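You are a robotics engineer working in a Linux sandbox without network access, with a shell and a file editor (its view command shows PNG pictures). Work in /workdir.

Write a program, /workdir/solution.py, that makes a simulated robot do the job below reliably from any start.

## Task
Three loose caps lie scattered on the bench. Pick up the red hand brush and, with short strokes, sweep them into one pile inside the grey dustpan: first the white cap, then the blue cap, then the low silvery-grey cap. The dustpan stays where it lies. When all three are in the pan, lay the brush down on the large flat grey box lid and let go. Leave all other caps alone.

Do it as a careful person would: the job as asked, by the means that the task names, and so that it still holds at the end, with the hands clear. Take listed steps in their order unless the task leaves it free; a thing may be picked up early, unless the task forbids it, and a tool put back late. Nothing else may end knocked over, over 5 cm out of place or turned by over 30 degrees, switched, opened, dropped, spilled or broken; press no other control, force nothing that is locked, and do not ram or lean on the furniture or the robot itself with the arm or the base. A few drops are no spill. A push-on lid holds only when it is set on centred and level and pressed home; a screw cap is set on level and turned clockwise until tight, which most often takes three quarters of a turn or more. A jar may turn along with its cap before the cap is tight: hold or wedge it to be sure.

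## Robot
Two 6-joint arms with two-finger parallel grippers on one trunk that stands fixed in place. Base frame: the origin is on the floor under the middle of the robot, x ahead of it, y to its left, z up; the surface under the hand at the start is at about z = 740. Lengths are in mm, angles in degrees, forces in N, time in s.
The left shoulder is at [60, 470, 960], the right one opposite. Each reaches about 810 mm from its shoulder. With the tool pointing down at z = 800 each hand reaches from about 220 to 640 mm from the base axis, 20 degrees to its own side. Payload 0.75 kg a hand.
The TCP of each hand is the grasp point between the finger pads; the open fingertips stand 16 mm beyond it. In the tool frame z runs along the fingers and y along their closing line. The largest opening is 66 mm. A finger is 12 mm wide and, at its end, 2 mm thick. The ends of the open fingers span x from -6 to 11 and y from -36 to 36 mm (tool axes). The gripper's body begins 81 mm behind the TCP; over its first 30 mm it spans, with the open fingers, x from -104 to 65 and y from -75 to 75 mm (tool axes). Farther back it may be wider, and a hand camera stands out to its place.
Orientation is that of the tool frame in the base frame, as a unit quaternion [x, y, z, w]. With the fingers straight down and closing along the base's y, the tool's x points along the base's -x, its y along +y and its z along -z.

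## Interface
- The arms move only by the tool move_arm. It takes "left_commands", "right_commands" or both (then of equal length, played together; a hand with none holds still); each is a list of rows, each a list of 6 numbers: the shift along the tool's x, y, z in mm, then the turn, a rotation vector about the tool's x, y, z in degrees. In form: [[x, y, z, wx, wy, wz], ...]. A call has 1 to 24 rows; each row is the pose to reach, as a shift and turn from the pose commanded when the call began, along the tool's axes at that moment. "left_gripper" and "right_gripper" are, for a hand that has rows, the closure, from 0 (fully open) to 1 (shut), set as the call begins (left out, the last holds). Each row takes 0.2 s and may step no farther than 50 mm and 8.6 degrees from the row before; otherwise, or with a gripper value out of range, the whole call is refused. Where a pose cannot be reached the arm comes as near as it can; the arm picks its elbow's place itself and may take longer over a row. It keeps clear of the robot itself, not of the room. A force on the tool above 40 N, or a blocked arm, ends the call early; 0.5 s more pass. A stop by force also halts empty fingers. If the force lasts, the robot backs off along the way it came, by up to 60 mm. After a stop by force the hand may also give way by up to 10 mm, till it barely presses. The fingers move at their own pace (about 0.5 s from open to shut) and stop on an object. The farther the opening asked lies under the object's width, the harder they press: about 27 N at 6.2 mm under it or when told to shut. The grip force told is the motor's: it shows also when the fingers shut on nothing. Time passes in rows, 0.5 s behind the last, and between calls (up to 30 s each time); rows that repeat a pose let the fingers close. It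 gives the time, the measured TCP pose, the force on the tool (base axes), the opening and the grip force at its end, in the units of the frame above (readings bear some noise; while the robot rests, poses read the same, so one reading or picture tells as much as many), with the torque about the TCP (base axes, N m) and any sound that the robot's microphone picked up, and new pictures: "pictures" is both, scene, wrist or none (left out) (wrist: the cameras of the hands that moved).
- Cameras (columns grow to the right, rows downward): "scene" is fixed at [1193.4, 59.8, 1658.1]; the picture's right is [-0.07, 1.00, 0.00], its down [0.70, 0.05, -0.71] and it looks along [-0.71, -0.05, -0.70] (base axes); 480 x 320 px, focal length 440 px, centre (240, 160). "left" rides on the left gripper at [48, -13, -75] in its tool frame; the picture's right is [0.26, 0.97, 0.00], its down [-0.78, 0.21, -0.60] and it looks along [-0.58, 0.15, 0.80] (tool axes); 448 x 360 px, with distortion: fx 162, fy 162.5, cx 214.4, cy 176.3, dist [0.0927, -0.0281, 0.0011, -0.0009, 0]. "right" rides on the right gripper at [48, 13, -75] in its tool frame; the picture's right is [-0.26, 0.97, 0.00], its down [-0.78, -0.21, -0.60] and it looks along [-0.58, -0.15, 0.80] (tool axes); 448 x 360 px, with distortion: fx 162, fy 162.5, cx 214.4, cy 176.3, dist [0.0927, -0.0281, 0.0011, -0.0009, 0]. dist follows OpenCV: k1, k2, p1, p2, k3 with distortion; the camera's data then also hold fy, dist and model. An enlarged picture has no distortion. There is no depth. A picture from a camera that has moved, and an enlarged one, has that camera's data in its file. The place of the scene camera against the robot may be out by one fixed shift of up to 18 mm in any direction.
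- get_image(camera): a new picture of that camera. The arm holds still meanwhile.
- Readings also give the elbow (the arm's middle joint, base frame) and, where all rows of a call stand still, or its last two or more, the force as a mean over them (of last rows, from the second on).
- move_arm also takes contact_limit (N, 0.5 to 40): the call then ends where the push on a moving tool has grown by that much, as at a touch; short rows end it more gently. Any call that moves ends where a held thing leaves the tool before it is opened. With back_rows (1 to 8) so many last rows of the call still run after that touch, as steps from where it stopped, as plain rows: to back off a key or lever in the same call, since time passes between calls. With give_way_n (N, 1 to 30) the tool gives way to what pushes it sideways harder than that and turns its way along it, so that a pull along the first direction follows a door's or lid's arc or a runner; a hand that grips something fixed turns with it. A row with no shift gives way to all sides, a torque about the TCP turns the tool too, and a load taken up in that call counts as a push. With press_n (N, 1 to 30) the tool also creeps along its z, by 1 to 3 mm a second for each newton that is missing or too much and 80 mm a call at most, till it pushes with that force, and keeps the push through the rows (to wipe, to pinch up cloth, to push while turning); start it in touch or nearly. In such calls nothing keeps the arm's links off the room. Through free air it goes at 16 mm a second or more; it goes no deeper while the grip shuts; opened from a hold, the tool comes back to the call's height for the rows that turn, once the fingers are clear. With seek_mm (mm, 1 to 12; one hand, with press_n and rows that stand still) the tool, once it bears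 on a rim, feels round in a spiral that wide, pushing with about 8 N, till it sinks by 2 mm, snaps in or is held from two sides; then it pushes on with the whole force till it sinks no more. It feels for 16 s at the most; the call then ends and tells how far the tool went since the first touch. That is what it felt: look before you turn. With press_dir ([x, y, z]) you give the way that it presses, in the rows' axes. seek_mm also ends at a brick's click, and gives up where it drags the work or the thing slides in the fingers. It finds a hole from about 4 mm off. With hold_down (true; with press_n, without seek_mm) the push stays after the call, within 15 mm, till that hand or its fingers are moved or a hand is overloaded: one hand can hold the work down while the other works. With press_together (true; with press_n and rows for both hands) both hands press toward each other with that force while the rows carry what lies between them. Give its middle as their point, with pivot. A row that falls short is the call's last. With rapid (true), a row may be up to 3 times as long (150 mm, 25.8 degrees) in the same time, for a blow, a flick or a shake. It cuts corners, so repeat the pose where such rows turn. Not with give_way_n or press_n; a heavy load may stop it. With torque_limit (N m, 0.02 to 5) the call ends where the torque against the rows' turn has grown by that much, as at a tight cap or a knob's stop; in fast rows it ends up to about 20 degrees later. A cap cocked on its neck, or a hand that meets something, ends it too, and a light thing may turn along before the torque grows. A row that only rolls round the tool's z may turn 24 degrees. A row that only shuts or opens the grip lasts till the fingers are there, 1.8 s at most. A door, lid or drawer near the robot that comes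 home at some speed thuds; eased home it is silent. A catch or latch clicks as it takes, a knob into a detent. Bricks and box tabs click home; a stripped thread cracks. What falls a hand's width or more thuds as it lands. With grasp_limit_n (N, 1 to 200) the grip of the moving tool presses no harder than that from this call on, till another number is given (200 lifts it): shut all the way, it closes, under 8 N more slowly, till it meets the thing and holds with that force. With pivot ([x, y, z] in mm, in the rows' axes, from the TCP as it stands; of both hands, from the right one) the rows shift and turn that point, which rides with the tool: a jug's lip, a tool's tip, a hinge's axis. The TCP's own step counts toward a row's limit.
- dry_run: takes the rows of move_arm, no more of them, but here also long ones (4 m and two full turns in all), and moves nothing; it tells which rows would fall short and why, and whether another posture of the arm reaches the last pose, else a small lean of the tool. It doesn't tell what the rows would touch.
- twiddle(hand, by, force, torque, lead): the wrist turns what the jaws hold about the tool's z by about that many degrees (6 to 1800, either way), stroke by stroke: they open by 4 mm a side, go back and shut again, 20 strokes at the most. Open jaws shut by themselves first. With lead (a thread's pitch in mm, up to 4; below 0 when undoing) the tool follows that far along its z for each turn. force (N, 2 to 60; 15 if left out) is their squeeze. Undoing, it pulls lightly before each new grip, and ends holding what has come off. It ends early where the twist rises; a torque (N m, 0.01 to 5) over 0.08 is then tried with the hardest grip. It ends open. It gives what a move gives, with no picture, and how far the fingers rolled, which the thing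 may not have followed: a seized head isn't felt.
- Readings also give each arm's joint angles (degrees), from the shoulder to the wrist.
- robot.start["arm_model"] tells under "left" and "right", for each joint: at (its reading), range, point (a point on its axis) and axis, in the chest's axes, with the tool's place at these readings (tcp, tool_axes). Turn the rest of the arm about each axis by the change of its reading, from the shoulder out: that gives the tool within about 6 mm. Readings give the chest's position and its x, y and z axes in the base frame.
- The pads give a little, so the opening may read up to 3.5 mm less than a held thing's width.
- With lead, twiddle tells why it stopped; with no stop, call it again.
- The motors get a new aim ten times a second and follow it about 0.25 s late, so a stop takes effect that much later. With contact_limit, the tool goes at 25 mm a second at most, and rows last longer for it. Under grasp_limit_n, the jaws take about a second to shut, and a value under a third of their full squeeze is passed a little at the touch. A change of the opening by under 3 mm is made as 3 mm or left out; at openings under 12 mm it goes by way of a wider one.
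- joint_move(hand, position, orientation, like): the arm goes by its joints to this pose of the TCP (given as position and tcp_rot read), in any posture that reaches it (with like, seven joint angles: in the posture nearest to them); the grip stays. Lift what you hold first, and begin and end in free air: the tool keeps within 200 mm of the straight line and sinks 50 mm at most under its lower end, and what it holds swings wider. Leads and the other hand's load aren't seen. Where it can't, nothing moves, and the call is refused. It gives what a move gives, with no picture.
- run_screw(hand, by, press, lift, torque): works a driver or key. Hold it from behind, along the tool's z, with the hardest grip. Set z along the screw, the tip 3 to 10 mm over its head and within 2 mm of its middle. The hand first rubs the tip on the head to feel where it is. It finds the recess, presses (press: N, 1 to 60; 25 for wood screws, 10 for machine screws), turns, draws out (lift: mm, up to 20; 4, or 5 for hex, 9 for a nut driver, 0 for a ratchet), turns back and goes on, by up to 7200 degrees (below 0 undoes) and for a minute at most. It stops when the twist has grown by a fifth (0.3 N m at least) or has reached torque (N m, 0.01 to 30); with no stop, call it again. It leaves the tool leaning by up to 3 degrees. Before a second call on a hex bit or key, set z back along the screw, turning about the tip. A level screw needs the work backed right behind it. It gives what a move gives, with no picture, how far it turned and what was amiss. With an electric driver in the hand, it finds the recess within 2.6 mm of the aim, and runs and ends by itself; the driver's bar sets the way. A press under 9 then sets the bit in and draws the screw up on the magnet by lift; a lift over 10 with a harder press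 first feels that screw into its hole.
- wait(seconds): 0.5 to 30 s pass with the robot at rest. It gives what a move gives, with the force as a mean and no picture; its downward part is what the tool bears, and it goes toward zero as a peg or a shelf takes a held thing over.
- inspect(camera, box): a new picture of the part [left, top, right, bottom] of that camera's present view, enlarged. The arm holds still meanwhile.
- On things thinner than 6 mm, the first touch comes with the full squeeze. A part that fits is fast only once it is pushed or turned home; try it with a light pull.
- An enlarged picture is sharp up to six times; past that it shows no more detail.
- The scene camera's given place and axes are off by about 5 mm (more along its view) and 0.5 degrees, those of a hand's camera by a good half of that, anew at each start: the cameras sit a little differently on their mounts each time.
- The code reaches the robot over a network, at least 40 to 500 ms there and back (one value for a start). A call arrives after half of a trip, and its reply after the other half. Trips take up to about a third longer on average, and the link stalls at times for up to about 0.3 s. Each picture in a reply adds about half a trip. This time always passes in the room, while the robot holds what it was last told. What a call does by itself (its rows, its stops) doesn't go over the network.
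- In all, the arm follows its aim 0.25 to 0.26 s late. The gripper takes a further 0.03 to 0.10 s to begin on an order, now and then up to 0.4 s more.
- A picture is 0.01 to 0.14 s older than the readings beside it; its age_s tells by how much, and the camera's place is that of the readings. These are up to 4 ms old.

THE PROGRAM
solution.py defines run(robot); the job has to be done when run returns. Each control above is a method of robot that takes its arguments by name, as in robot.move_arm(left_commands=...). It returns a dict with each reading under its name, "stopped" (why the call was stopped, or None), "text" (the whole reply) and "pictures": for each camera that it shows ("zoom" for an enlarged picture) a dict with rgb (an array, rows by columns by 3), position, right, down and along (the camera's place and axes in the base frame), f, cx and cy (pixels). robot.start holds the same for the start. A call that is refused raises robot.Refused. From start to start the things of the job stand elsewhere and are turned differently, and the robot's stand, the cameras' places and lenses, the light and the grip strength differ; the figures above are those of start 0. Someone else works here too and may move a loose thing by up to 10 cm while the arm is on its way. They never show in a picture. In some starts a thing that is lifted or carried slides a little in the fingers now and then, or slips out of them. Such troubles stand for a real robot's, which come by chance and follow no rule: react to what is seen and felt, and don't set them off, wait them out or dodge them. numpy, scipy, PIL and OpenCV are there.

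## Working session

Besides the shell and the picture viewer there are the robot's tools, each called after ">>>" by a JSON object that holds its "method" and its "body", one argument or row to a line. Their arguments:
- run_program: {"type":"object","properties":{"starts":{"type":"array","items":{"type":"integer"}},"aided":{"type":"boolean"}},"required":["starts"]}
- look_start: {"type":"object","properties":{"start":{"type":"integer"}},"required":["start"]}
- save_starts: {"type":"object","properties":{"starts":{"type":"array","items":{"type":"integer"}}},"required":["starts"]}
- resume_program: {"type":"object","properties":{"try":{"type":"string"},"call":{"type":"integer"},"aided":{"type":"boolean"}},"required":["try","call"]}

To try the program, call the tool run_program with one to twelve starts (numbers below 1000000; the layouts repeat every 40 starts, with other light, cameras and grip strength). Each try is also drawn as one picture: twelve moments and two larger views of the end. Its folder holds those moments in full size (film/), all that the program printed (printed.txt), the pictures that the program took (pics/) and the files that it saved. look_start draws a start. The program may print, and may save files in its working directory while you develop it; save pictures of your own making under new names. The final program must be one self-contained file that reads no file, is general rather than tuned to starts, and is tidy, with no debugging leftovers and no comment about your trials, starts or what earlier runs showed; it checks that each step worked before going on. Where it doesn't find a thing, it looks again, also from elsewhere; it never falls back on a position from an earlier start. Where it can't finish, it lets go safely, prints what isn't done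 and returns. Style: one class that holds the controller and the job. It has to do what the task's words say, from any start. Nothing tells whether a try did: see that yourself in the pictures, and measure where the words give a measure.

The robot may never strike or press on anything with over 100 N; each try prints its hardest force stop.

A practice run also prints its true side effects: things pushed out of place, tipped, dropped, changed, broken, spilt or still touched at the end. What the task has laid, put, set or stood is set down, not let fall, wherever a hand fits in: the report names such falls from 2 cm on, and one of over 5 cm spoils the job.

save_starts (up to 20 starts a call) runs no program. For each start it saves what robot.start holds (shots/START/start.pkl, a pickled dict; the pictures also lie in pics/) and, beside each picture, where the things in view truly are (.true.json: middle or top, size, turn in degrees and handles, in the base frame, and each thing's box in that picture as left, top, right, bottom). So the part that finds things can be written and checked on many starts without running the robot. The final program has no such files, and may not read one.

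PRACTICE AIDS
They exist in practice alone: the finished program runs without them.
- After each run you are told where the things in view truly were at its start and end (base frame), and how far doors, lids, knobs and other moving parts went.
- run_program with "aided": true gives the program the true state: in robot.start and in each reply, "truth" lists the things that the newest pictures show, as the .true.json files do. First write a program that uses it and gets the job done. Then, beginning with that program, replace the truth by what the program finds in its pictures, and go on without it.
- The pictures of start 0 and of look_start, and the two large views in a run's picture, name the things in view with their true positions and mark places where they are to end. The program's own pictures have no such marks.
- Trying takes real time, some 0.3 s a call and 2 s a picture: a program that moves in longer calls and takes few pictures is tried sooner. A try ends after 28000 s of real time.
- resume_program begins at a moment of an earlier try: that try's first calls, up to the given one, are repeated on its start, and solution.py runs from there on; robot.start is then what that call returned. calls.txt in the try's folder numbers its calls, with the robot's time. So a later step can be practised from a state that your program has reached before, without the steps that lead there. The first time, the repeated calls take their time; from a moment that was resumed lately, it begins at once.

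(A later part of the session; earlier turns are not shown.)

>>> {"method": "run_program", "body": {
  "starts": [257,258,275,264,265,266,267,268,270,278,279,243],
  "aided": true
}}

```text
start 257: the program ran to its end; ended at 1018 s after 325 calls; force stops 0; side effects: none; picture: runs/053_start257/film.png
truly, at the start (base frame, mm): hand brush middle [341.0, -376.0, 779.0], turned 96.0 degrees; ribbed cap middle [604.0, -28.0, 753.0], turned 45.0 degrees; dustpan middle [507.0, 246.0, 772.0], turned 109.0 degrees; ribbed cap middle [354.0, -10.0, 753.0], turned 174.0 degrees; short-shot cap middle [280.0, 60.0, 748.0], turned -90.0 degrees; packing box lid middle [540.0, -340.0, 749.0], turned -90.0 degrees; mould cleaner spray button middle [800.0, -245.0, 929.0], slid to -0.0 (shut 0.0, open 3.0)
truly, at the end (base frame, mm): hand brush middle [265.0, 340.0, 770.0], turned 99.0 degrees; ribbed cap middle [505.0, 278.0, 757.0], turned 6.0 degrees; dustpan middle [525.0, 251.0, 772.0], turned 111.0 degrees; ribbed cap middle [442.0, 290.0, 757.0], turned -177.0 degrees; short-shot cap middle [482.0, 331.0, 753.0], turned -55.0 degrees; packing box lid middle [540.0, -340.0, 749.0], turned -90.0 degrees; marker pen middle [440.0, -700.0, 749.0], turned -70.0 degrees; sponge middle [540.0, -690.0, 756.0]
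truly, parts that move: mould cleaner spray button slides from 0 (shut) to 3 (open) mm: -0 at the start, -0 to -0 on the way, -0 at the end
trying again: the brush isn't where it was
trying again: the grip missed the brush
trying again: the grip missed the brush
trying again: the brush left the hand
trying again: the grip missed the brush
trying again: a pose was out of reach
trying again: a pose was out of reach
trying again: a pose was out of reach
trying again: a pose was out of reach
stopping: too many tries; not done: the brush isn't on the lid
the hands couldn't withdraw: the brush left the hand
calls 325 swept 3 laid False wall 772

start 258: the program ran to its end; ended at 1081 s after 448 calls; force stops 0; side effects: none; picture: runs/053_start258/film.png
truly, at the start (base frame, mm): hand brush middle [246.0, -210.0, 779.0], turned 75.0 degrees; ribbed cap middle [566.0, -70.0, 753.0], turned -7.0 degrees; dustpan middle [548.0, 266.0, 772.0], turned 7.0 degrees; ribbed cap middle [354.0, 15.0, 753.0], turned 27.0 degrees; short-shot cap middle [281.0, 115.0, 748.0], turned 63.0 degrees; packing box lid middle [540.0, -290.0, 749.0], turned -90.0 degrees
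truly, at the end (base frame, mm): hand brush middle [535.0, -284.0, 797.0], turned 105.0 degrees; ribbed cap middle [583.0, 259.0, 757.0], turned -60.0 degrees; dustpan middle [548.0, 266.0, 772.0], turned 7.0 degrees; ribbed cap middle [612.0, 207.0, 757.0], turned 46.0 degrees; short-shot cap middle [642.0, 255.0, 753.0], turned 61.0 degrees; packing box lid middle [540.0, -290.0, 749.0], turned -90.0 degrees; marker pen middle [440.0, -650.0, 749.0], turned -70.0 degrees; sponge middle [540.0, -640.0, 756.0]
truly, parts that move: mould cleaner spray button slides from 0 (shut) to 3 (open) mm: -0 at the start, -0 to -0 on the way, -0 at the end; mould release spray button slides from 0 (shut) to 3 (open) mm: -0 at the start, -0 to -0 on the way, -0 at the end; rust guard spray button slides from 0 (shut) to 3 (open) mm: -0 at the start, -0 to -0 on the way, -0 at the end
calls 448 swept 3 laid True wall 915

start 275: the program ran to its end; ended at 835 s after 240 calls; force stops 1, the hardest at 40 N; side effects: none; picture: runs/053_start275/film.png
truly, at the start (base frame, mm): hand brush middle [294.0, -236.0, 779.0], turned 106.0 degrees; ribbed cap middle [593.0, -123.0, 753.0], turned -153.0 degrees; dustpan middle [494.0, 307.0, 772.0], turned -20.0 degrees; ribbed cap middle [350.0, -40.0, 753.0], turned -90.0 degrees; short-shot cap middle [264.0, 50.0, 748.0], turned -140.0 degrees; packing box lid middle [540.0, -340.0, 749.0], turned -90.0 degrees
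truly, at the end (base frame, mm): hand brush middle [539.0, -341.0, 797.0], turned 106.0 degrees; ribbed cap middle [532.0, 305.0, 757.0], turned -161.0 degrees; dustpan middle [493.0, 307.0, 772.0], turned -20.0 degrees; ribbed cap middle [564.0, 258.0, 757.0], turned -37.0 degrees; short-shot cap middle [594.0, 317.0, 753.0], turned -165.0 degrees; packing box lid middle [540.0, -340.0, 749.0], turned -90.0 degrees; marker pen middle [440.0, -700.0, 749.0], turned -70.0 degrees; sponge middle [540.0, -690.0, 756.0]
truly, parts that move: mould cleaner spray button slides from 0 (shut) to 3 (open) mm: -0 at the start, -0 to -0 on the way, -0 at the end; mould release spray button slides from 0 (shut) to 3 (open) mm: -0 at the start, -0 to -0 on the way, -0 at the end; rust guard spray button slides from 0 (shut) to 3 (open) mm: -0 at the start, -0 to -0 on the way, -0 at the end
trying again: stopped in row 3 (left hand): the force on the tool passed its limit a
trying again: the brush isn't where it was
calls 240 swept 3 laid True wall 683

start 264: the program ran to its end; ended at 534 s after 186 calls; force stops 0; side effects: none; picture: runs/053_start264/film.png
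truly, at the start (base frame, mm): hand brush middle [319.0, -437.0, 779.0], turned 44.0 degrees; ribbed cap middle [661.0, -135.0, 753.0], turned -69.0 degrees; dustpan middle [678.0, 148.0, 772.0], turned 114.0 degrees; ribbed cap middle [432.0, -140.0, 753.0], turned 133.0 degrees; short-shot cap middle [323.0, -49.0, 748.0], turned 171.0 degrees; packing box lid middle [610.0, -477.0, 749.0], turned 85.0 degrees; left bench drawer middle [383.0, 0.0, 616.0], slid to 0.0 (shut 0.0, open 360.0)
truly, at the end (base frame, mm): hand brush middle [606.0, -472.0, 797.0], turned 102.0 degrees; ribbed cap middle [693.0, 153.0, 756.0], turned -22.0 degrees; dustpan middle [686.0, 138.0, 772.0], turned 116.0 degrees; ribbed cap middle [636.0, 151.0, 757.0], turned 133.0 degrees; short-shot cap middle [656.0, 204.0, 753.0], turned -146.0 degrees; packing box lid middle [610.0, -477.0, 749.0], turned 85.0 degrees
truly, parts that move: left bench drawer slides from 0 (shut) to 360 (open) mm: 0 at the start, 0 to 0 on the way, 0 at the end; right bench drawer slides from 0 (shut) to 360 (open) mm: 0 at the start, 0 to 0 on the way, 0 at the end; mould cleaner spray button slides from 0 (shut) to 3 (open) mm: -0 at the start, -0 to -0 on the way, -0 at the end; rust guard spray button slides from 0 (shut) to 3 (open) mm: -0 at the start, -0 to -0 on the way, -0 at the end
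calls 186 swept 3 laid True wall 498

start 265: the program ran to its end; ended at 749 s after 275 calls; force stops 0; side effects: hand brush on the floor; hand brush was dropped, not set down; picture: runs/053_start265/film.png
truly, at the start (base frame, mm): hand brush middle [320.0, -291.0, 779.0], turned 32.0 degrees; ribbed cap middle [614.0, 99.0, 753.0], turned -161.0 degrees; dustpan middle [604.0, 387.0, 772.0], turned 165.0 degrees; ribbed cap middle [400.0, 110.0, 753.0], turned -90.0 degrees; short-shot cap middle [293.0, 202.0, 748.0], turned -39.0 degrees; packing box lid middle [590.0, -190.0, 749.0], turned -90.0 degrees
truly, at the end (base frame, mm): ribbed cap middle [595.0, 393.0, 757.0], turned -147.0 degrees; dustpan middle [614.0, 385.0, 772.0], turned 165.0 degrees; ribbed cap middle [538.0, 384.0, 757.0], turned -89.0 degrees; short-shot cap middle [519.0, 495.0, 755.0], turned -173.0 degrees; packing box lid middle [590.0, -190.0, 749.0], turned -90.0 degrees; marker pen middle [490.0, -550.0, 749.0], turned -70.0 degrees; sponge middle [590.0, -540.0, 756.0]
truly, parts that move: mould release spray button slides from 0 (shut) to 3 (open) mm: -0 at the start, -0 to -0 on the way, -0 at the end; mould cleaner spray button slides from 0 (shut) to 3 (open) mm: -0 at the start, -0 to -0 on the way, -0 at the end; right bench drawer slides from 0 (shut) to 360 (open) mm: 0 at the start, 0 to 0 on the way, 0 at the end; left bench drawer slides from 0 (shut) to 360 (open) mm: 0 at the start, 0 to 0 on the way, 0 at the end; rust guard spray button slides from 0 (shut) to 3 (open) mm: -0 at the start, -0 to -0 on the way, -0 at the end; power off button slides from 0 (shut) to 3 (open) mm: -0 at the start, -0 to -0 on the way, -0 at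 the end
trying again: the brush isn't where it was
trying again: the brush left the hand
trying again: the brush left the hand
stopping: not found: brush; not done: the grey cap isn't in the pan, the brush isn't on the lid
calls 275 swept 2 laid False wall 636

start 266: the program ran to its end; ended at 526 s after 172 calls; force stops 0; side effects: none; picture: runs/053_start266/film.png
truly, at the start (base frame, mm): hand brush middle [322.0, -224.0, 779.0], turned -153.0 degrees; ribbed cap middle [600.0, 56.0, 753.0], turned 179.0 degrees; dustpan middle [664.0, 377.0, 772.0], turned 129.0 degrees; ribbed cap middle [409.0, 62.0, 753.0], turned 161.0 degrees; short-shot cap middle [256.0, 132.0, 748.0], turned 152.0 degrees; packing box lid middle [590.0, -240.0, 749.0], turned -90.0 degrees
truly, at the end (base frame, mm): hand brush middle [583.0, -216.0, 797.0], turned 106.0 degrees; ribbed cap middle [659.0, 395.0, 757.0], turned -155.0 degrees; dustpan middle [669.0, 373.0, 772.0], turned 130.0 degrees; ribbed cap middle [606.0, 416.0, 757.0], turned -169.0 degrees; short-shot cap middle [639.0, 464.0, 753.0], turned -141.0 degrees; packing box lid middle [590.0, -240.0, 749.0], turned -90.0 degrees; marker pen middle [490.0, -600.0, 749.0], turned -70.0 degrees; sponge middle [590.0, -590.0, 756.0]
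truly, parts that move: right bench drawer slides from 0 (shut) to 360 (open) mm: 0 at the start, 0 to 0 on the way, 0 at the end; mould cleaner spray button slides from 0 (shut) to 3 (open) mm: -0 at the start, -0 to -0 on the way, -0 at the end
calls 172 swept 3 laid True wall 497

start 267: the program ran to its end; ended at 623 s after 244 calls; force stops 0; side effects: none; picture: runs/053_start267/film.png
truly, at the start (base frame, mm): hand brush middle [292.0, -346.0, 779.0], turned 54.0 degrees; ribbed cap middle [592.0, -13.0, 753.0], turned 91.0 degrees; dustpan middle [524.0, 424.0, 772.0], turned -159.0 degrees; ribbed cap middle [385.0, 61.0, 753.0], turned 124.0 degrees; short-shot cap middle [310.0, 160.0, 748.0], turned 127.0 degrees; packing box lid middle [561.0, -237.0, 749.0], turned 80.0 degrees
truly, at the end (base frame, mm): hand brush middle [557.0, -232.0, 797.0], turned 96.0 degrees; ribbed cap middle [494.0, 408.0, 757.0], turned 113.0 degrees; dustpan middle [527.0, 424.0, 772.0], turned -159.0 degrees; ribbed cap middle [463.0, 355.0, 757.0], turned 119.0 degrees; short-shot cap middle [441.0, 429.0, 753.0], turned 139.0 degrees; packing box lid middle [561.0, -237.0, 749.0], turned 80.0 degrees; marker pen middle [490.0, -600.0, 749.0], turned -70.0 degrees; sponge middle [590.0, -590.0, 756.0]
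truly, parts that move: right bench drawer slides from 0 (shut) to 360 (open) mm: 0 at the start, 0 to 0 on the way, 0 at the end; mould cleaner spray button slides from 0 (shut) to 3 (open) mm: -0 at the start, -0 to -0 on the way, -0 at the end; left bench drawer slides from 0 (shut) to 360 (open) mm: 0 at the start, 0 to 0 on the way, 0 at the end
calls 244 swept 3 laid True wall 524

start 268: the program ran to its end; ended at 369 s after 126 calls; force stops 0; side effects: none; picture: runs/053_start268/film.png
truly, at the start (base frame, mm): hand brush middle [325.0, -144.0, 779.0], turned 28.0 degrees; ribbed cap middle [650.0, 112.0, 753.0], turned -116.0 degrees; dustpan middle [608.0, 429.0, 772.0], turned -112.0 degrees; ribbed cap middle [405.0, 121.0, 753.0], turned 59.0 degrees; short-shot cap middle [313.0, 202.0, 748.0], turned -100.0 degrees; packing box lid middle [590.0, -190.0, 749.0], turned -90.0 degrees; left bench drawer middle [333.0, 250.0, 616.0], slid to 0.0 (shut 0.0, open 360.0)
truly, at the end (base frame, mm): hand brush middle [590.0, -188.0, 797.0], turned -119.0 degrees; ribbed cap middle [580.0, 394.0, 757.0], turned -87.0 degrees; dustpan middle [608.0, 429.0, 772.0], turned -112.0 degrees; ribbed cap middle [613.0, 341.0, 757.0], turned 63.0 degrees; short-shot cap middle [546.0, 349.0, 753.0], turned -85.0 degrees; packing box lid middle [590.0, -190.0, 749.0], turned -90.0 degrees; marker pen middle [490.0, -550.0, 749.0], turned -70.0 degrees; sponge middle [590.0, -540.0, 756.0]
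truly, parts that move: left bench drawer slides from 0 (shut) to 360 (open) mm: 0 at the start, 0 to 0 on the way, 0 at the end; mould release spray button slides from 0 (shut) to 3 (open) mm: -0 at the start, -0 to -0 on the way, -0 at the end; mould cleaner spray button slides from 0 (shut) to 3 (open) mm: -0 at the start, -0 to -0 on the way, -0 at the end; right bench drawer slides from 0 (shut) to 360 (open) mm: 0 at the start, 0 to 0 on the way, 0 at the end; power off button slides from 0 (shut) to 3 (open) mm: -0 at the start, -0 to -0 on the way, -0 at the end; power on button slides from 0 (shut) to 3 (open) mm: -0 at the start, -0 to -0 on the way, -0 at the end; emergency stop button slides from 0 (shut) to 6 (open) mm: 0 at the start, 0 to 0 on the way, 0 at the end
calls 126 swept 3 laid True wall 348

start 270: the program ran to its end; ended at 624 s after 199 calls; force stops 0; side effects: none; picture: runs/053_start270/film.png
truly, at the start (base frame, mm): hand brush middle [266.0, -277.0, 779.0], turned 71.0 degrees; ribbed cap middle [556.0, -84.0, 753.0], turned 59.0 degrees; dustpan middle [611.0, 286.0, 772.0], turned 121.0 degrees; ribbed cap middle [380.0, 3.0, 753.0], turned 20.0 degrees; short-shot cap middle [320.0, 110.0, 748.0], turned 33.0 degrees; packing box lid middle [561.0, -350.0, 749.0], turned -89.0 degrees
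truly, at the end (base frame, mm): hand brush middle [557.0, -350.0, 797.0], turned 106.0 degrees; ribbed cap middle [603.0, 301.0, 757.0], turned 70.0 degrees; dustpan middle [611.0, 286.0, 772.0], turned 121.0 degrees; ribbed cap middle [557.0, 335.0, 757.0], turned 37.0 degrees; short-shot cap middle [596.0, 377.0, 753.0], turned 82.0 degrees; packing box lid middle [561.0, -350.0, 749.0], turned -90.0 degrees; marker pen middle [490.0, -650.0, 749.0], turned -70.0 degrees; sponge middle [590.0, -640.0, 756.0]
truly, parts that move: right bench drawer slides from 0 (shut) to 360 (open) mm: 0 at the start, 0 to 0 on the way, 0 at the end; mould cleaner spray button slides from 0 (shut) to 3 (open) mm: -0 at the start, -0 to -0 on the way, -0 at the end; left bench drawer slides from 0 (shut) to 360 (open) mm: 0 at the start, 0 to 0 on the way, 0 at the end; power on button slides from 0 (shut) to 3 (open) mm: -0 at the start, -0 to -0 on the way, -0 at the end
calls 199 swept 3 laid True wall 561

start 278: the program ran to its end; ended at 542 s after 210 calls; force stops 0; side effects: none; picture: runs/053_start278/film.png
truly, at the start (base frame, mm): hand brush middle [315.0, -217.0, 779.0], turned -52.0 degrees; ribbed cap middle [598.0, -36.0, 753.0], turned -87.0 degrees; dustpan middle [508.0, 309.0, 772.0], turned -64.0 degrees; ribbed cap middle [400.0, 60.0, 753.0], turned -90.0 degrees; short-shot cap middle [233.0, 136.0, 748.0], turned -96.0 degrees; packing box lid middle [590.0, -240.0, 749.0], turned -90.0 degrees
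truly, at the end (base frame, mm): hand brush middle [584.0, -239.0, 797.0], turned 105.0 degrees; ribbed cap middle [514.0, 290.0, 757.0], turned -41.0 degrees; dustpan middle [508.0, 310.0, 772.0], turned -64.0 degrees; ribbed cap middle [536.0, 237.0, 757.0], turned -86.0 degrees; short-shot cap middle [589.0, 255.0, 753.0], turned -109.0 degrees; packing box lid middle [590.0, -240.0, 749.0], turned -90.0 degrees; marker pen middle [490.0, -600.0, 749.0], turned -70.0 degrees; sponge middle [590.0, -590.0, 756.0]
truly, parts that move: right bench drawer slides from 0 (shut) to 360 (open) mm: 0 at the start, 0 to 0 on the way, 0 at the end; mould cleaner spray button slides from 0 (shut) to 3 (open) mm: -0 at the start, -0 to -0 on the way, -0 at the end
calls 210 swept 3 laid True wall 472

start 279: the program ran to its end; ended at 660 s after 205 calls; force stops 0; side effects: none; picture: runs/053_start279/film.png
truly, at the start (base frame, mm): hand brush middle [283.0, -339.0, 779.0], turned 105.0 degrees; ribbed cap middle [604.0, 107.0, 753.0], turned -159.0 degrees; dustpan middle [547.0, 378.0, 772.0], turned 120.0 degrees; ribbed cap middle [350.0, 60.0, 753.0], turned -90.0 degrees; short-shot cap middle [261.0, 147.0, 748.0], turned -160.0 degrees; packing box lid middle [540.0, -240.0, 749.0], turned -90.0 degrees
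truly, at the end (base frame, mm): hand brush middle [536.0, -239.0, 797.0], turned 105.0 degrees; ribbed cap middle [537.0, 397.0, 757.0], turned -140.0 degrees; dustpan middle [547.0, 378.0, 772.0], turned 120.0 degrees; ribbed cap middle [489.0, 433.0, 757.0], turned -52.0 degrees; short-shot cap middle [551.0, 452.0, 752.0], turned -120.0 degrees; packing box lid middle [540.0, -240.0, 749.0], turned -90.0 degrees; marker pen middle [440.0, -600.0, 749.0], turned -70.0 degrees; sponge middle [540.0, -590.0, 756.0]
truly, parts that move: mould release spray button slides from 0 (shut) to 3 (open) mm: -0 at the start, -0 to -0 on the way, -0 at the end; mould cleaner spray button slides from 0 (shut) to 3 (open) mm: -0 at the start, -0 to -0 on the way, -0 at the end
calls 205 swept 3 laid True wall 602

start 243: the program ran to its end; ended at 576 s after 210 calls; force stops 0; side effects: none; picture: runs/053_start243/film.png
truly, at the start (base frame, mm): hand brush middle [240.0, -185.0, 779.0], turned -80.0 degrees; ribbed cap middle [566.0, -104.0, 753.0], turned 4.0 degrees; dustpan middle [425.0, 294.0, 772.0], turned -91.0 degrees; ribbed cap middle [337.0, -46.0, 753.0], turned 156.0 degrees; short-shot cap middle [269.0, 49.0, 748.0], turned -76.0 degrees; packing box lid middle [540.0, -340.0, 749.0], turned -90.0 degrees; mould cleaner spray button middle [800.0, -245.0, 929.0], slid to -0.0 (shut 0.0, open 3.0)
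truly, at the end (base frame, mm): hand brush middle [536.0, -333.0, 797.0], turned 107.0 degrees; ribbed cap middle [434.0, 263.0, 757.0], turned -11.0 degrees; dustpan middle [425.0, 295.0, 772.0], turned -91.0 degrees; ribbed cap middle [400.0, 218.0, 757.0], turned 156.0 degrees; short-shot cap middle [455.0, 200.0, 753.0], turned -76.0 degrees; packing box lid middle [540.0, -340.0, 749.0], turned -90.0 degrees; marker pen middle [440.0, -700.0, 749.0], turned -70.0 degrees; sponge middle [540.0, -690.0, 756.0]
truly, parts that move: mould cleaner spray button slides from 0 (shut) to 3 (open) mm: -0 at the start, -0 to -0 on the way, -0 at the end; mould release spray button slides from 0 (shut) to 3 (open) mm: -0 at the start, -0 to -0 on the way, -0 at the end; power off button slides from 0 (shut) to 3 (open) mm: -0 at the start, -0 to -0 on the way, -0 at the end
calls 210 swept 3 laid True wall 499
```

```bash
cd /workdir && ls runs | tail -15 && cat dev/f.sh && wc -l src/*.py
```

```text
051_start235
051_start236
052_start0
053_start243
053_start257
053_start258
053_start264
053_start265
053_start266
053_start267
053_start268
053_start270
053_start275
053_start278
053_start279
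#!/bin/bash
# f.sh RUN from to : compact log
grep -v -E "\] (look|track_caps|sweep_stroke|search_brush)" /workdir/runs/$1/log.txt | sed -E 's/np.float64//g; s/ +/ /g; s/next_stroke [a-z]+ /  > /; s/find_cap //; s/pan\[[^]]*\]\/-?[0-9]+ e\[[^]]*\]\/-?[0-9.]+ age [0-9a-z]+ //; s/\. / /g; s/\.\]/]/g; s/\[ /[/g; s/\.0 / /g; s/ [0-9]+s\]/]/' | cut -c1-125 | sed -n "${2:-9},${3:-999}p"
  458 src/a_head.py
  153 src/b_move.py
  251 src/c_see.py
  226 src/d_look.py
  224 src/e_plan.py
  347 src/f_job.py
 1659 total
```

```bash
cd /workdir && cat src/f_job.py
```

```text
    # ---------------------------------------------------------------- handling the brush

    def note_fall(self):
        """The brush is no longer in the hand; the map keeps only a rough idea of where it went."""
        self.note_brush(self.pose(self.holder) @ np.linalg.inv(self.grip), BENCH)
        self.found.discard("brush")

    def note_brush(self, pose, z):
        self.guess("brush", [*pose[:2, 3], z, np.arctan2(pose[1, 0], pose[0, 0]), 0, 0])
        self.holder = None

    def footprint(self):
        """The level frame on the bench or lid under the brush's handle, with x toward its head."""
        *_, z, yaw, _, roll = self.state[SLOT["brush"]]
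        z -= min(RESTS, key=lambda rest: abs(rest[2] - roll))[0]
        return frame([*apply(self.pose_of("brush"), (0, 0, HANDLE_HEIGHT))[:2], BENCH if z < BENCH + 9 else z], rot_z(yaw))

    def clasp(self, hand, grip, width, opening=66, force=200, run_in=0):
        """Shut the fingers on the brush where it is about this wide, from this pose over its footprint."""
        if self.opening(hand) < 60:
            self.set_grip(hand, 66)
        in_place = self.check_brush(hand)
        self.found.discard("brush")
        if not in_place:
            raise InterruptedError("the brush isn't where it was")
        target = self.footprint() @ grip
        ready = target @ frame([0, 0, -run_in])
        self.fly(hand, ready, **{hand + "_gripper": 1 - opening / 66})
        self.move({hand: self.descent(hand, ready) + straight(ready, target, 10, 5)})
        self.set_grip(hand, 0, force)
        if abs(self.opening(hand) - width) > 7:
            self.set_grip(hand, 66)
            raise InterruptedError("the grip missed the brush")
        return target

    def take(self, hand, grip):
        """Pick the standing brush up: with the left hand by its handle, with the right by its head."""
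        target = self.clasp(hand, raised(eased(hand, grip), 3), WIDTH[hand])
        if self.opening(hand) < 20.6:  # the handle lies behind the pads, where it can roll
            self.set_grip(hand, 40)
            self.move({hand: [raised(target, 7)]})
            self.set_grip(hand, 0)
        self.holder, self.grip, self.seats = hand, grip, [(0, 0)]
        self.loosen(hand, 2 * WOBBLE_SPREAD)
        self.move({hand: self.flight(hand, target)})
        if hand == "left":
            self.settle()

    def settle(self):
        """Ease the left hand's grip for a moment, so that the head sinks till the butt rests under the camera."""
        self.set_grip("left", 0, SOFT_GRIP)
        self.play({"left": [self.sent["left"]] * 2}, pictures=True, grasp_limit_n=200, left_gripper=1.0)
        self.seats = []
        self.note_seat(self.view_of("left"))

    def touch_down(self, hand, target):
        """Lower the brush step by step till the hand stays behind: the bench bears it, however far it has slid."""
        lags = []
        for height in range(26, -25, -5):
            pose = lifted(hand, target, height)
            self.move({hand: [pose] if lags else self.descent(hand, pose)}, touching=True)
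            lags.append(self.pose(hand)[2, 3] - pose[2, 3])
            if lags[-1] - min(lags[0], 0) > (4.5 if lags[-1] > lags[-2:][0] + 3 else 9):
                return

    def put(self, pose):
        """Stand the brush on its bristles in this pose, and let go."""
        hand, target = self.holder, pose @ eased(self.holder, self.grip)
        if hand == "left":
            target = tipped(target, max(0, -self.seat()[0] - 6 * DEG))
        self.fly(hand, target)
        self.touch_down(hand, target)
        self.let_go(pose)

    def let_go(self, pose, opening=66, run_out=0):
        """Open the fingers on the brush, which stands in this pose, and lift the hand off it."""
        hand = self.holder
        self.relax(hand)
        self.note_brush(pose, pose[2, 3])
        self.set_grip(hand, self.opening(hand) + 8)
        self.set_grip(hand, opening)
        if run_out:
            self.move({hand: [self.pose(hand) @ frame([0, 0, -run_out])]})
        self.move({hand: self.flight(hand, self.pose(hand))})
        self.found.add("brush")

    def get_brush(self, hand):
        """Bring the brush into this hand for sweeping, well seated."""
        if self.holder == "left" and self.seat()[0] < -4 * DEG:
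            self.settle()
        if self.holder == hand == "left" and (self.seat()[1] > MOST_SLIDE or abs(self.seat()[0]) > 12 * DEG):
            self.put_aside()
        for _ in range(5):
            if self.holder == hand and self.grip is GRIP[hand]:
                return
            if not self.holder:
                self.stand_brush()
            if not self.holder and self.can_take(hand, GRIP[hand]):
                self.take(hand, GRIP[hand])
            else:
                self.hand_to(hand, [GRIP[hand]])
        raise InterruptedError(f"the brush didn't come into the {hand} hand")

    def put_aside(self):
        brush = self.pose(self.holder) @ np.linalg.inv(self.grip)
        spot = self.free_spot([(self.holder, self.grip)], brush)
        if spot is not None:
            self.put(spot)

    def can_take(self, hand, grip, opening=66):
        brush, body = self.footprint(), body_points(grip, opening)[-6:]
        points = apply(brush, body[:, :3])
        room = self.terrain().room[level_at(points[:, 2]), cells_at(points)] - body[:, 3]
        return room.min() > 0 and all(reachable(hand, shifted(brush @ grip, 5 * way(a * DEG)), grip) for a in range(0, 360, 90))

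    def stand_brush(self):
        """Make sure that the brush is on the map and stands on its bristles."""
        for _ in range(7):
            if not self.known("brush"):
                self.find_brush()
            roll = self.state[SLOT["brush"]][5]
            if not roll:
                return
            side = round(np.sin(roll))
            if not side or not self.roll_over(side):
                self.turn_over(side)
            self.found.discard("brush")
        raise RuntimeError("the brush doesn't stay on its bristles")

    def roll_over(self, side):
        """Roll the brush from its side onto its back where it lies, if a hand has room for that."""
        for along, tilt, hand, facing in product((-80, -112), (0, 15, -15), SIDE, (1, -1)):
            grips = rolling(along, side, facing, tilt * DEG)
            path = [self.footprint() @ grip for grip in grips]
            turns = np.ptp([inverse(hand, pose) for pose in path], axis=0)
            if turns.max() < 150 * DEG and all(self.can_take(hand, grip, 44) for grip in grips[::7]):
                self.clasp(hand, grips[0], 31, opening=44, run_in=25)
                self.holder, self.grip = hand, pinch(along, HANDLE_HEIGHT, facing, tilt * DEG, -side * 135 * DEG)
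                try:
                    self.move({hand: path}, touching=True)
                finally:
                    if self.holder:
                        self.let_go(self.footprint(), 44, run_out=30)
                return True
        return False

    def turn_over(self, side):
        """Lift the toppled brush by its handle, so that it hangs, and lay it down the other way round.

        From its back it comes onto its bristles, from its side onto the other side, with room to roll it.
        """
        height, last_tilt = (22, 20) if side else (HANDLE_HEIGHT + 4, 45)
        for along, hand, tilt, facing in product((-112, -80, -128), SIDE, (0, 20, 35, 48, -20, -35), (1, -1)):
            grip = pinch(along, 15 if side else 13, facing, tilt * DEG)
            if not self.can_take(hand, grip, 34):
                continue
            arc = [(rot_y(p) @ [along - TUFT_TIP, 0, height], t) for p, t in np.linspace((68, 45), (0, last_tilt), 16) * DEG]
            laying = [pinch(TUFT_TIP + x, z, -facing, t) for (x, _, z), t in arc]
            later = rolling(-80, -side, 1, 0)[::7] if side else [GRIP[hand] if hand == "left" else HEAD_GRIPS[0]]
            spot = self.free_spot([(hand, pose) for pose in laying[::15] + later],
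                                  self.footprint() @ frame([0, 0, 0], rot_z(np.pi)), margin=80 if side else 40)
            if spot is not None:
                break
        else:
            raise RuntimeError("no hand reaches the toppled brush")
        start = self.clasp(hand, grip, 21, opening=44, force=SOFT_GRIP)
        self.holder, self.grip = hand, pinch(along, HANDLE_HEIGHT, -facing, 90 * DEG)
        upright = frame(start[:3, 3], (self.footprint() @ pinch(along, 0, facing, 0))[:3, :3])

        def hang_and_lay():
            self.move({hand: self.flight(hand, with_wrist(hand, upright, np.clip(norm(wrist(hand, start)), 380, 480), 0))})
            self.set_grip(hand, 0)
            self.fly(hand, spot @ laying[0])
            self.move({hand: self.descent(hand, spot @ laying[0]) + [spot @ pose for pose in laying]}, touching=True)
            self.let_go(spot, 44 if side else 66)

        self.persist(hang_and_lay, lambda: not self.holder, 4)

    def hand_to(self, hand, grips):
        """Stand the brush where this hand can take it by one of these grips."""
        if self.holder:
            brush, givers = self.pose(self.holder) @ np.linalg.inv(self.grip), [(self.holder, self.grip)]
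        else:
            brush, givers = self.pose_of("brush"), [("left", GRIP["left"]), *(("right", grip) for grip in HEAD_GRIPS)]
            givers = [giver for giver in givers if self.can_take(*giver)]
        for giver, grip in product(givers[:6], grips[:6]):
            spot = self.free_spot([giver, (hand, grip)], brush)
            if spot is not None:
                if not self.holder:
                    self.take(*giver)
                self.put(spot)
                return
        raise RuntimeError(f"the brush can't be brought within reach of the {hand} hand")

    def lid_spot(self, grip):
        """The pose nearest the lid's middle in which the right hand can stand the brush by this grip."""
        lid, options = self.pose_of("lid"), []
        for x, y, heading in product(range(-60, 61, 15), range(-45, 46, 15), np.arange(0, 360, 15) * DEG):
            pose = frame([x, y, LID_HEIGHT], rot_z(heading))
            margin = (LID_HALF - abs(apply(pose, [(-142, 0, 0), (-25, 0, 0), (142, 0, 0)])[:, :2])).min(1)
            if margin[1:].min() > 8:
                options.append((np.hypot(x, y) + 0.6 * max(0, 20 - margin[0]), lid @ pose))
        for _, pose in sorted(options, key=lambda option: option[0]):
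            if all(reachable("right", shifted(pose @ grip, 8 * way(a * DEG)), grip) for a in range(0, 360, 90)):
                return pose
        return None

    def find_lid(self):
        views, tried = [], []
        for _ in range(3):
            corners = apply(self.pose_of("lid"), list(product(np.linspace(-159, 159, 4), (-119, 0, 119), [LID_HEIGHT + 3])))
            views.append(self.look("right", corners, tried=tried))
            if views[-1] is not None and views[-1].seen["lid"]:
                return
        self.found.discard("lid")
        self.survey()

    def lay_brush(self):
        """One step toward having the brush on the lid; sets laid once it is seen there."""
        if self.holder == "right" and self.lid_spot(self.grip) is not None:
            self.put(self.lid_spot(self.grip))
            return
        if not self.holder:
            if not self.known("brush") or local(self.pose_of("lid"), self.spot_of("brush"))[2] > 9:
                self.laid = self.brush_on_lid()
                if self.laid:
                    return
            self.stand_brush()
            self.find_lid()
            grips = [grip for grip in HEAD_GRIPS if self.can_take("right", grip)][:10]
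            prices = [np.inf if spot is None else 3 * rank + norm((spot[:3, 3] - self.spot_of("lid"))[:2])
                      for rank, spot in enumerate(map(self.lid_spot, grips))]
            if np.isfinite(prices).any():
                self.take("right", grips[np.argmin(prices)])
                return
        self.hand_to("right", [grip for grip in HEAD_GRIPS if self.lid_spot(grip) is not None])

    def brush_on_lid(self):
        self.find_brush()
        self.find_lid()
        points = local(self.pose_of("lid"), apply(self.pose_of("brush"), [(-25, 0, 57), (125, 0, 57)]))
        return bool((abs(points[:, :2]) < LID_HALF).all())

    # ---------------------------------------------------------------- sweeping

    def stroke_pose(self, name, stroke, at, seat=(0, 0)):
        """The tool's pose when a stroke has carried the cap this far."""
        cap, (pitch, slide) = stroke.start * [1, 1, 0] + at * way(stroke.direction), seat
        brush = shifted(brush_at_cap(stroke.direction, stroke.hold, CAPS[name]), cap)
        tip = apply(brush, (TUFT_TIP, 0, 0))
        floor = 3.0 * (self.in_pan(apply(brush, (stroke.hold[1], 0, 0)), 10) or self.edge_room(tip) < 0)
        return raised(tipped(brush @ self.grip, -pitch), HOVER + floor + slide)

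    def sweep_stroke(self, name, stroke):
        """One stroke. The lip catches a slow cap, so the cap is set before it and then flicked over."""
        hand, length, flick = self.holder, stroke.length, stroke.mounts and stroke.gap < LIP_GAP + 10
        if stroke.mounts:
            slant = np.cos(stroke.direction - self.state[SLOT["pan"]][3])
            length = stroke.gap + FLICK_TO / slant if flick else stroke.gap - LIP_GAP
        self.fly(hand, self.stroke_pose(name, stroke, -stroke.run_up, self.seat()), pictures=True)
        self.note_seat(self.view_of(hand))
        if self.seat()[1] > MOST_SLIDE + 3:
            return
        steps = np.linspace(-stroke.run_up, length + 7 * stroke.drags, int(np.ceil((length + stroke.run_up) / 22)) + 1)
        *push, back = [self.stroke_pose(name, stroke, at, self.seat()) for at in (*steps, length - 10 * (not stroke.drags))]
        if flick:
            self.move({hand: self.descent(hand, push[0])}, touching=True)
        self.guess(name, [*(stroke.start + length * way(stroke.direction)), 0, 0, 0])
        self.stroke = stroke
        if flick:
            self.move({hand: push[-1:]}, touching=True, rapid=True)
        else:
            self.move({hand: self.descent(hand, push[0]) + push + [push[-1], raised(back, 4)]}, touching=True)

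    def sweep_step(self, name):
        """Look at a cap and give it one stroke; it counts as swept once it is seen in the pile."""
        margin = {"left": np.inf, None: 55, "right": 0}[self.holder]
        hand = "right" if self.for_right_hand(name, 0 if "left" in self.stuck else margin) else "left"
        hand = "left" if "right" in self.stuck else hand
        self.get_brush(hand)
        self.find_cap(name)
        if self.pan_age > 5:
            self.find_pan("left")
            self.find_cap(name)
        if self.stroke:
            self.learn(self.stroke, self.spot_of(name))
        self.stroke = None
        if hand == "right" and not self.for_right_hand(name, 0):
            return
        self.get_brush(hand)
        stroke = self.next_stroke(name)
        if stroke:
            self.stuck.clear()
            self.sweep_stroke(name, stroke)
        elif np.isfinite(self.pile_price(self.spot_of(name))):
            self.swept.append(name)
        else:
            self.stuck.add(hand)
            if len(self.stuck) > self.for_right_hand(name, 0):
                raise RuntimeError(f"the brush can't take the {name} cap to the pan's mouth")

    def for_right_hand(self, name, margin):
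        cap = self.spot_of(name)
        return from_shoulder("left", cap) > EASY_SWEEP + margin and from_shoulder("right", cap) < EASY_SWEEP + 30

    # ---------------------------------------------------------------- the job

    def persist(self, step, done, tries):
        """Repeat a step till done; a step that was interrupted is taken up from the state it left."""
        mishaps = 0
        for _ in range(tries):
            try:
                step()
            except InterruptedError as mishap:
                print("trying again:", mishap)
                mishaps += 1
                if mishaps > 8:
                    break
            if done():
                return
        raise RuntimeError("too many tries")

    def withdraw(self):
        """Set down the brush if a hand still has it, and take both hands away."""
        if self.holder:
            self.put_aside()
        for hand in SIDE:
            self.rest(hand)

    def work(self):
        try:
            self.persist(self.survey, lambda: len(self.found) >= len(EDGES) + len(CAPS), 2)
            for name in CAPS:
                self.persist(lambda: self.sweep_step(name), lambda: name in self.swept, 45)
            self.persist(self.lay_brush, lambda: self.laid, 14)
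        except (RuntimeError, self.robot.Refused) as trouble:
            undone = [f"the {name} cap isn't in the pan" for name in CAPS if name not in self.swept]
            print(f"stopping: {trouble}; not done:", ", ".join(undone + ["the brush isn't on the lid"]))
        try:
            self.withdraw()
        except (InterruptedError, self.robot.Refused) as trouble:
            print("the hands couldn't withdraw:", trouble)


def run(robot):
    Sweeper(robot).work()
```

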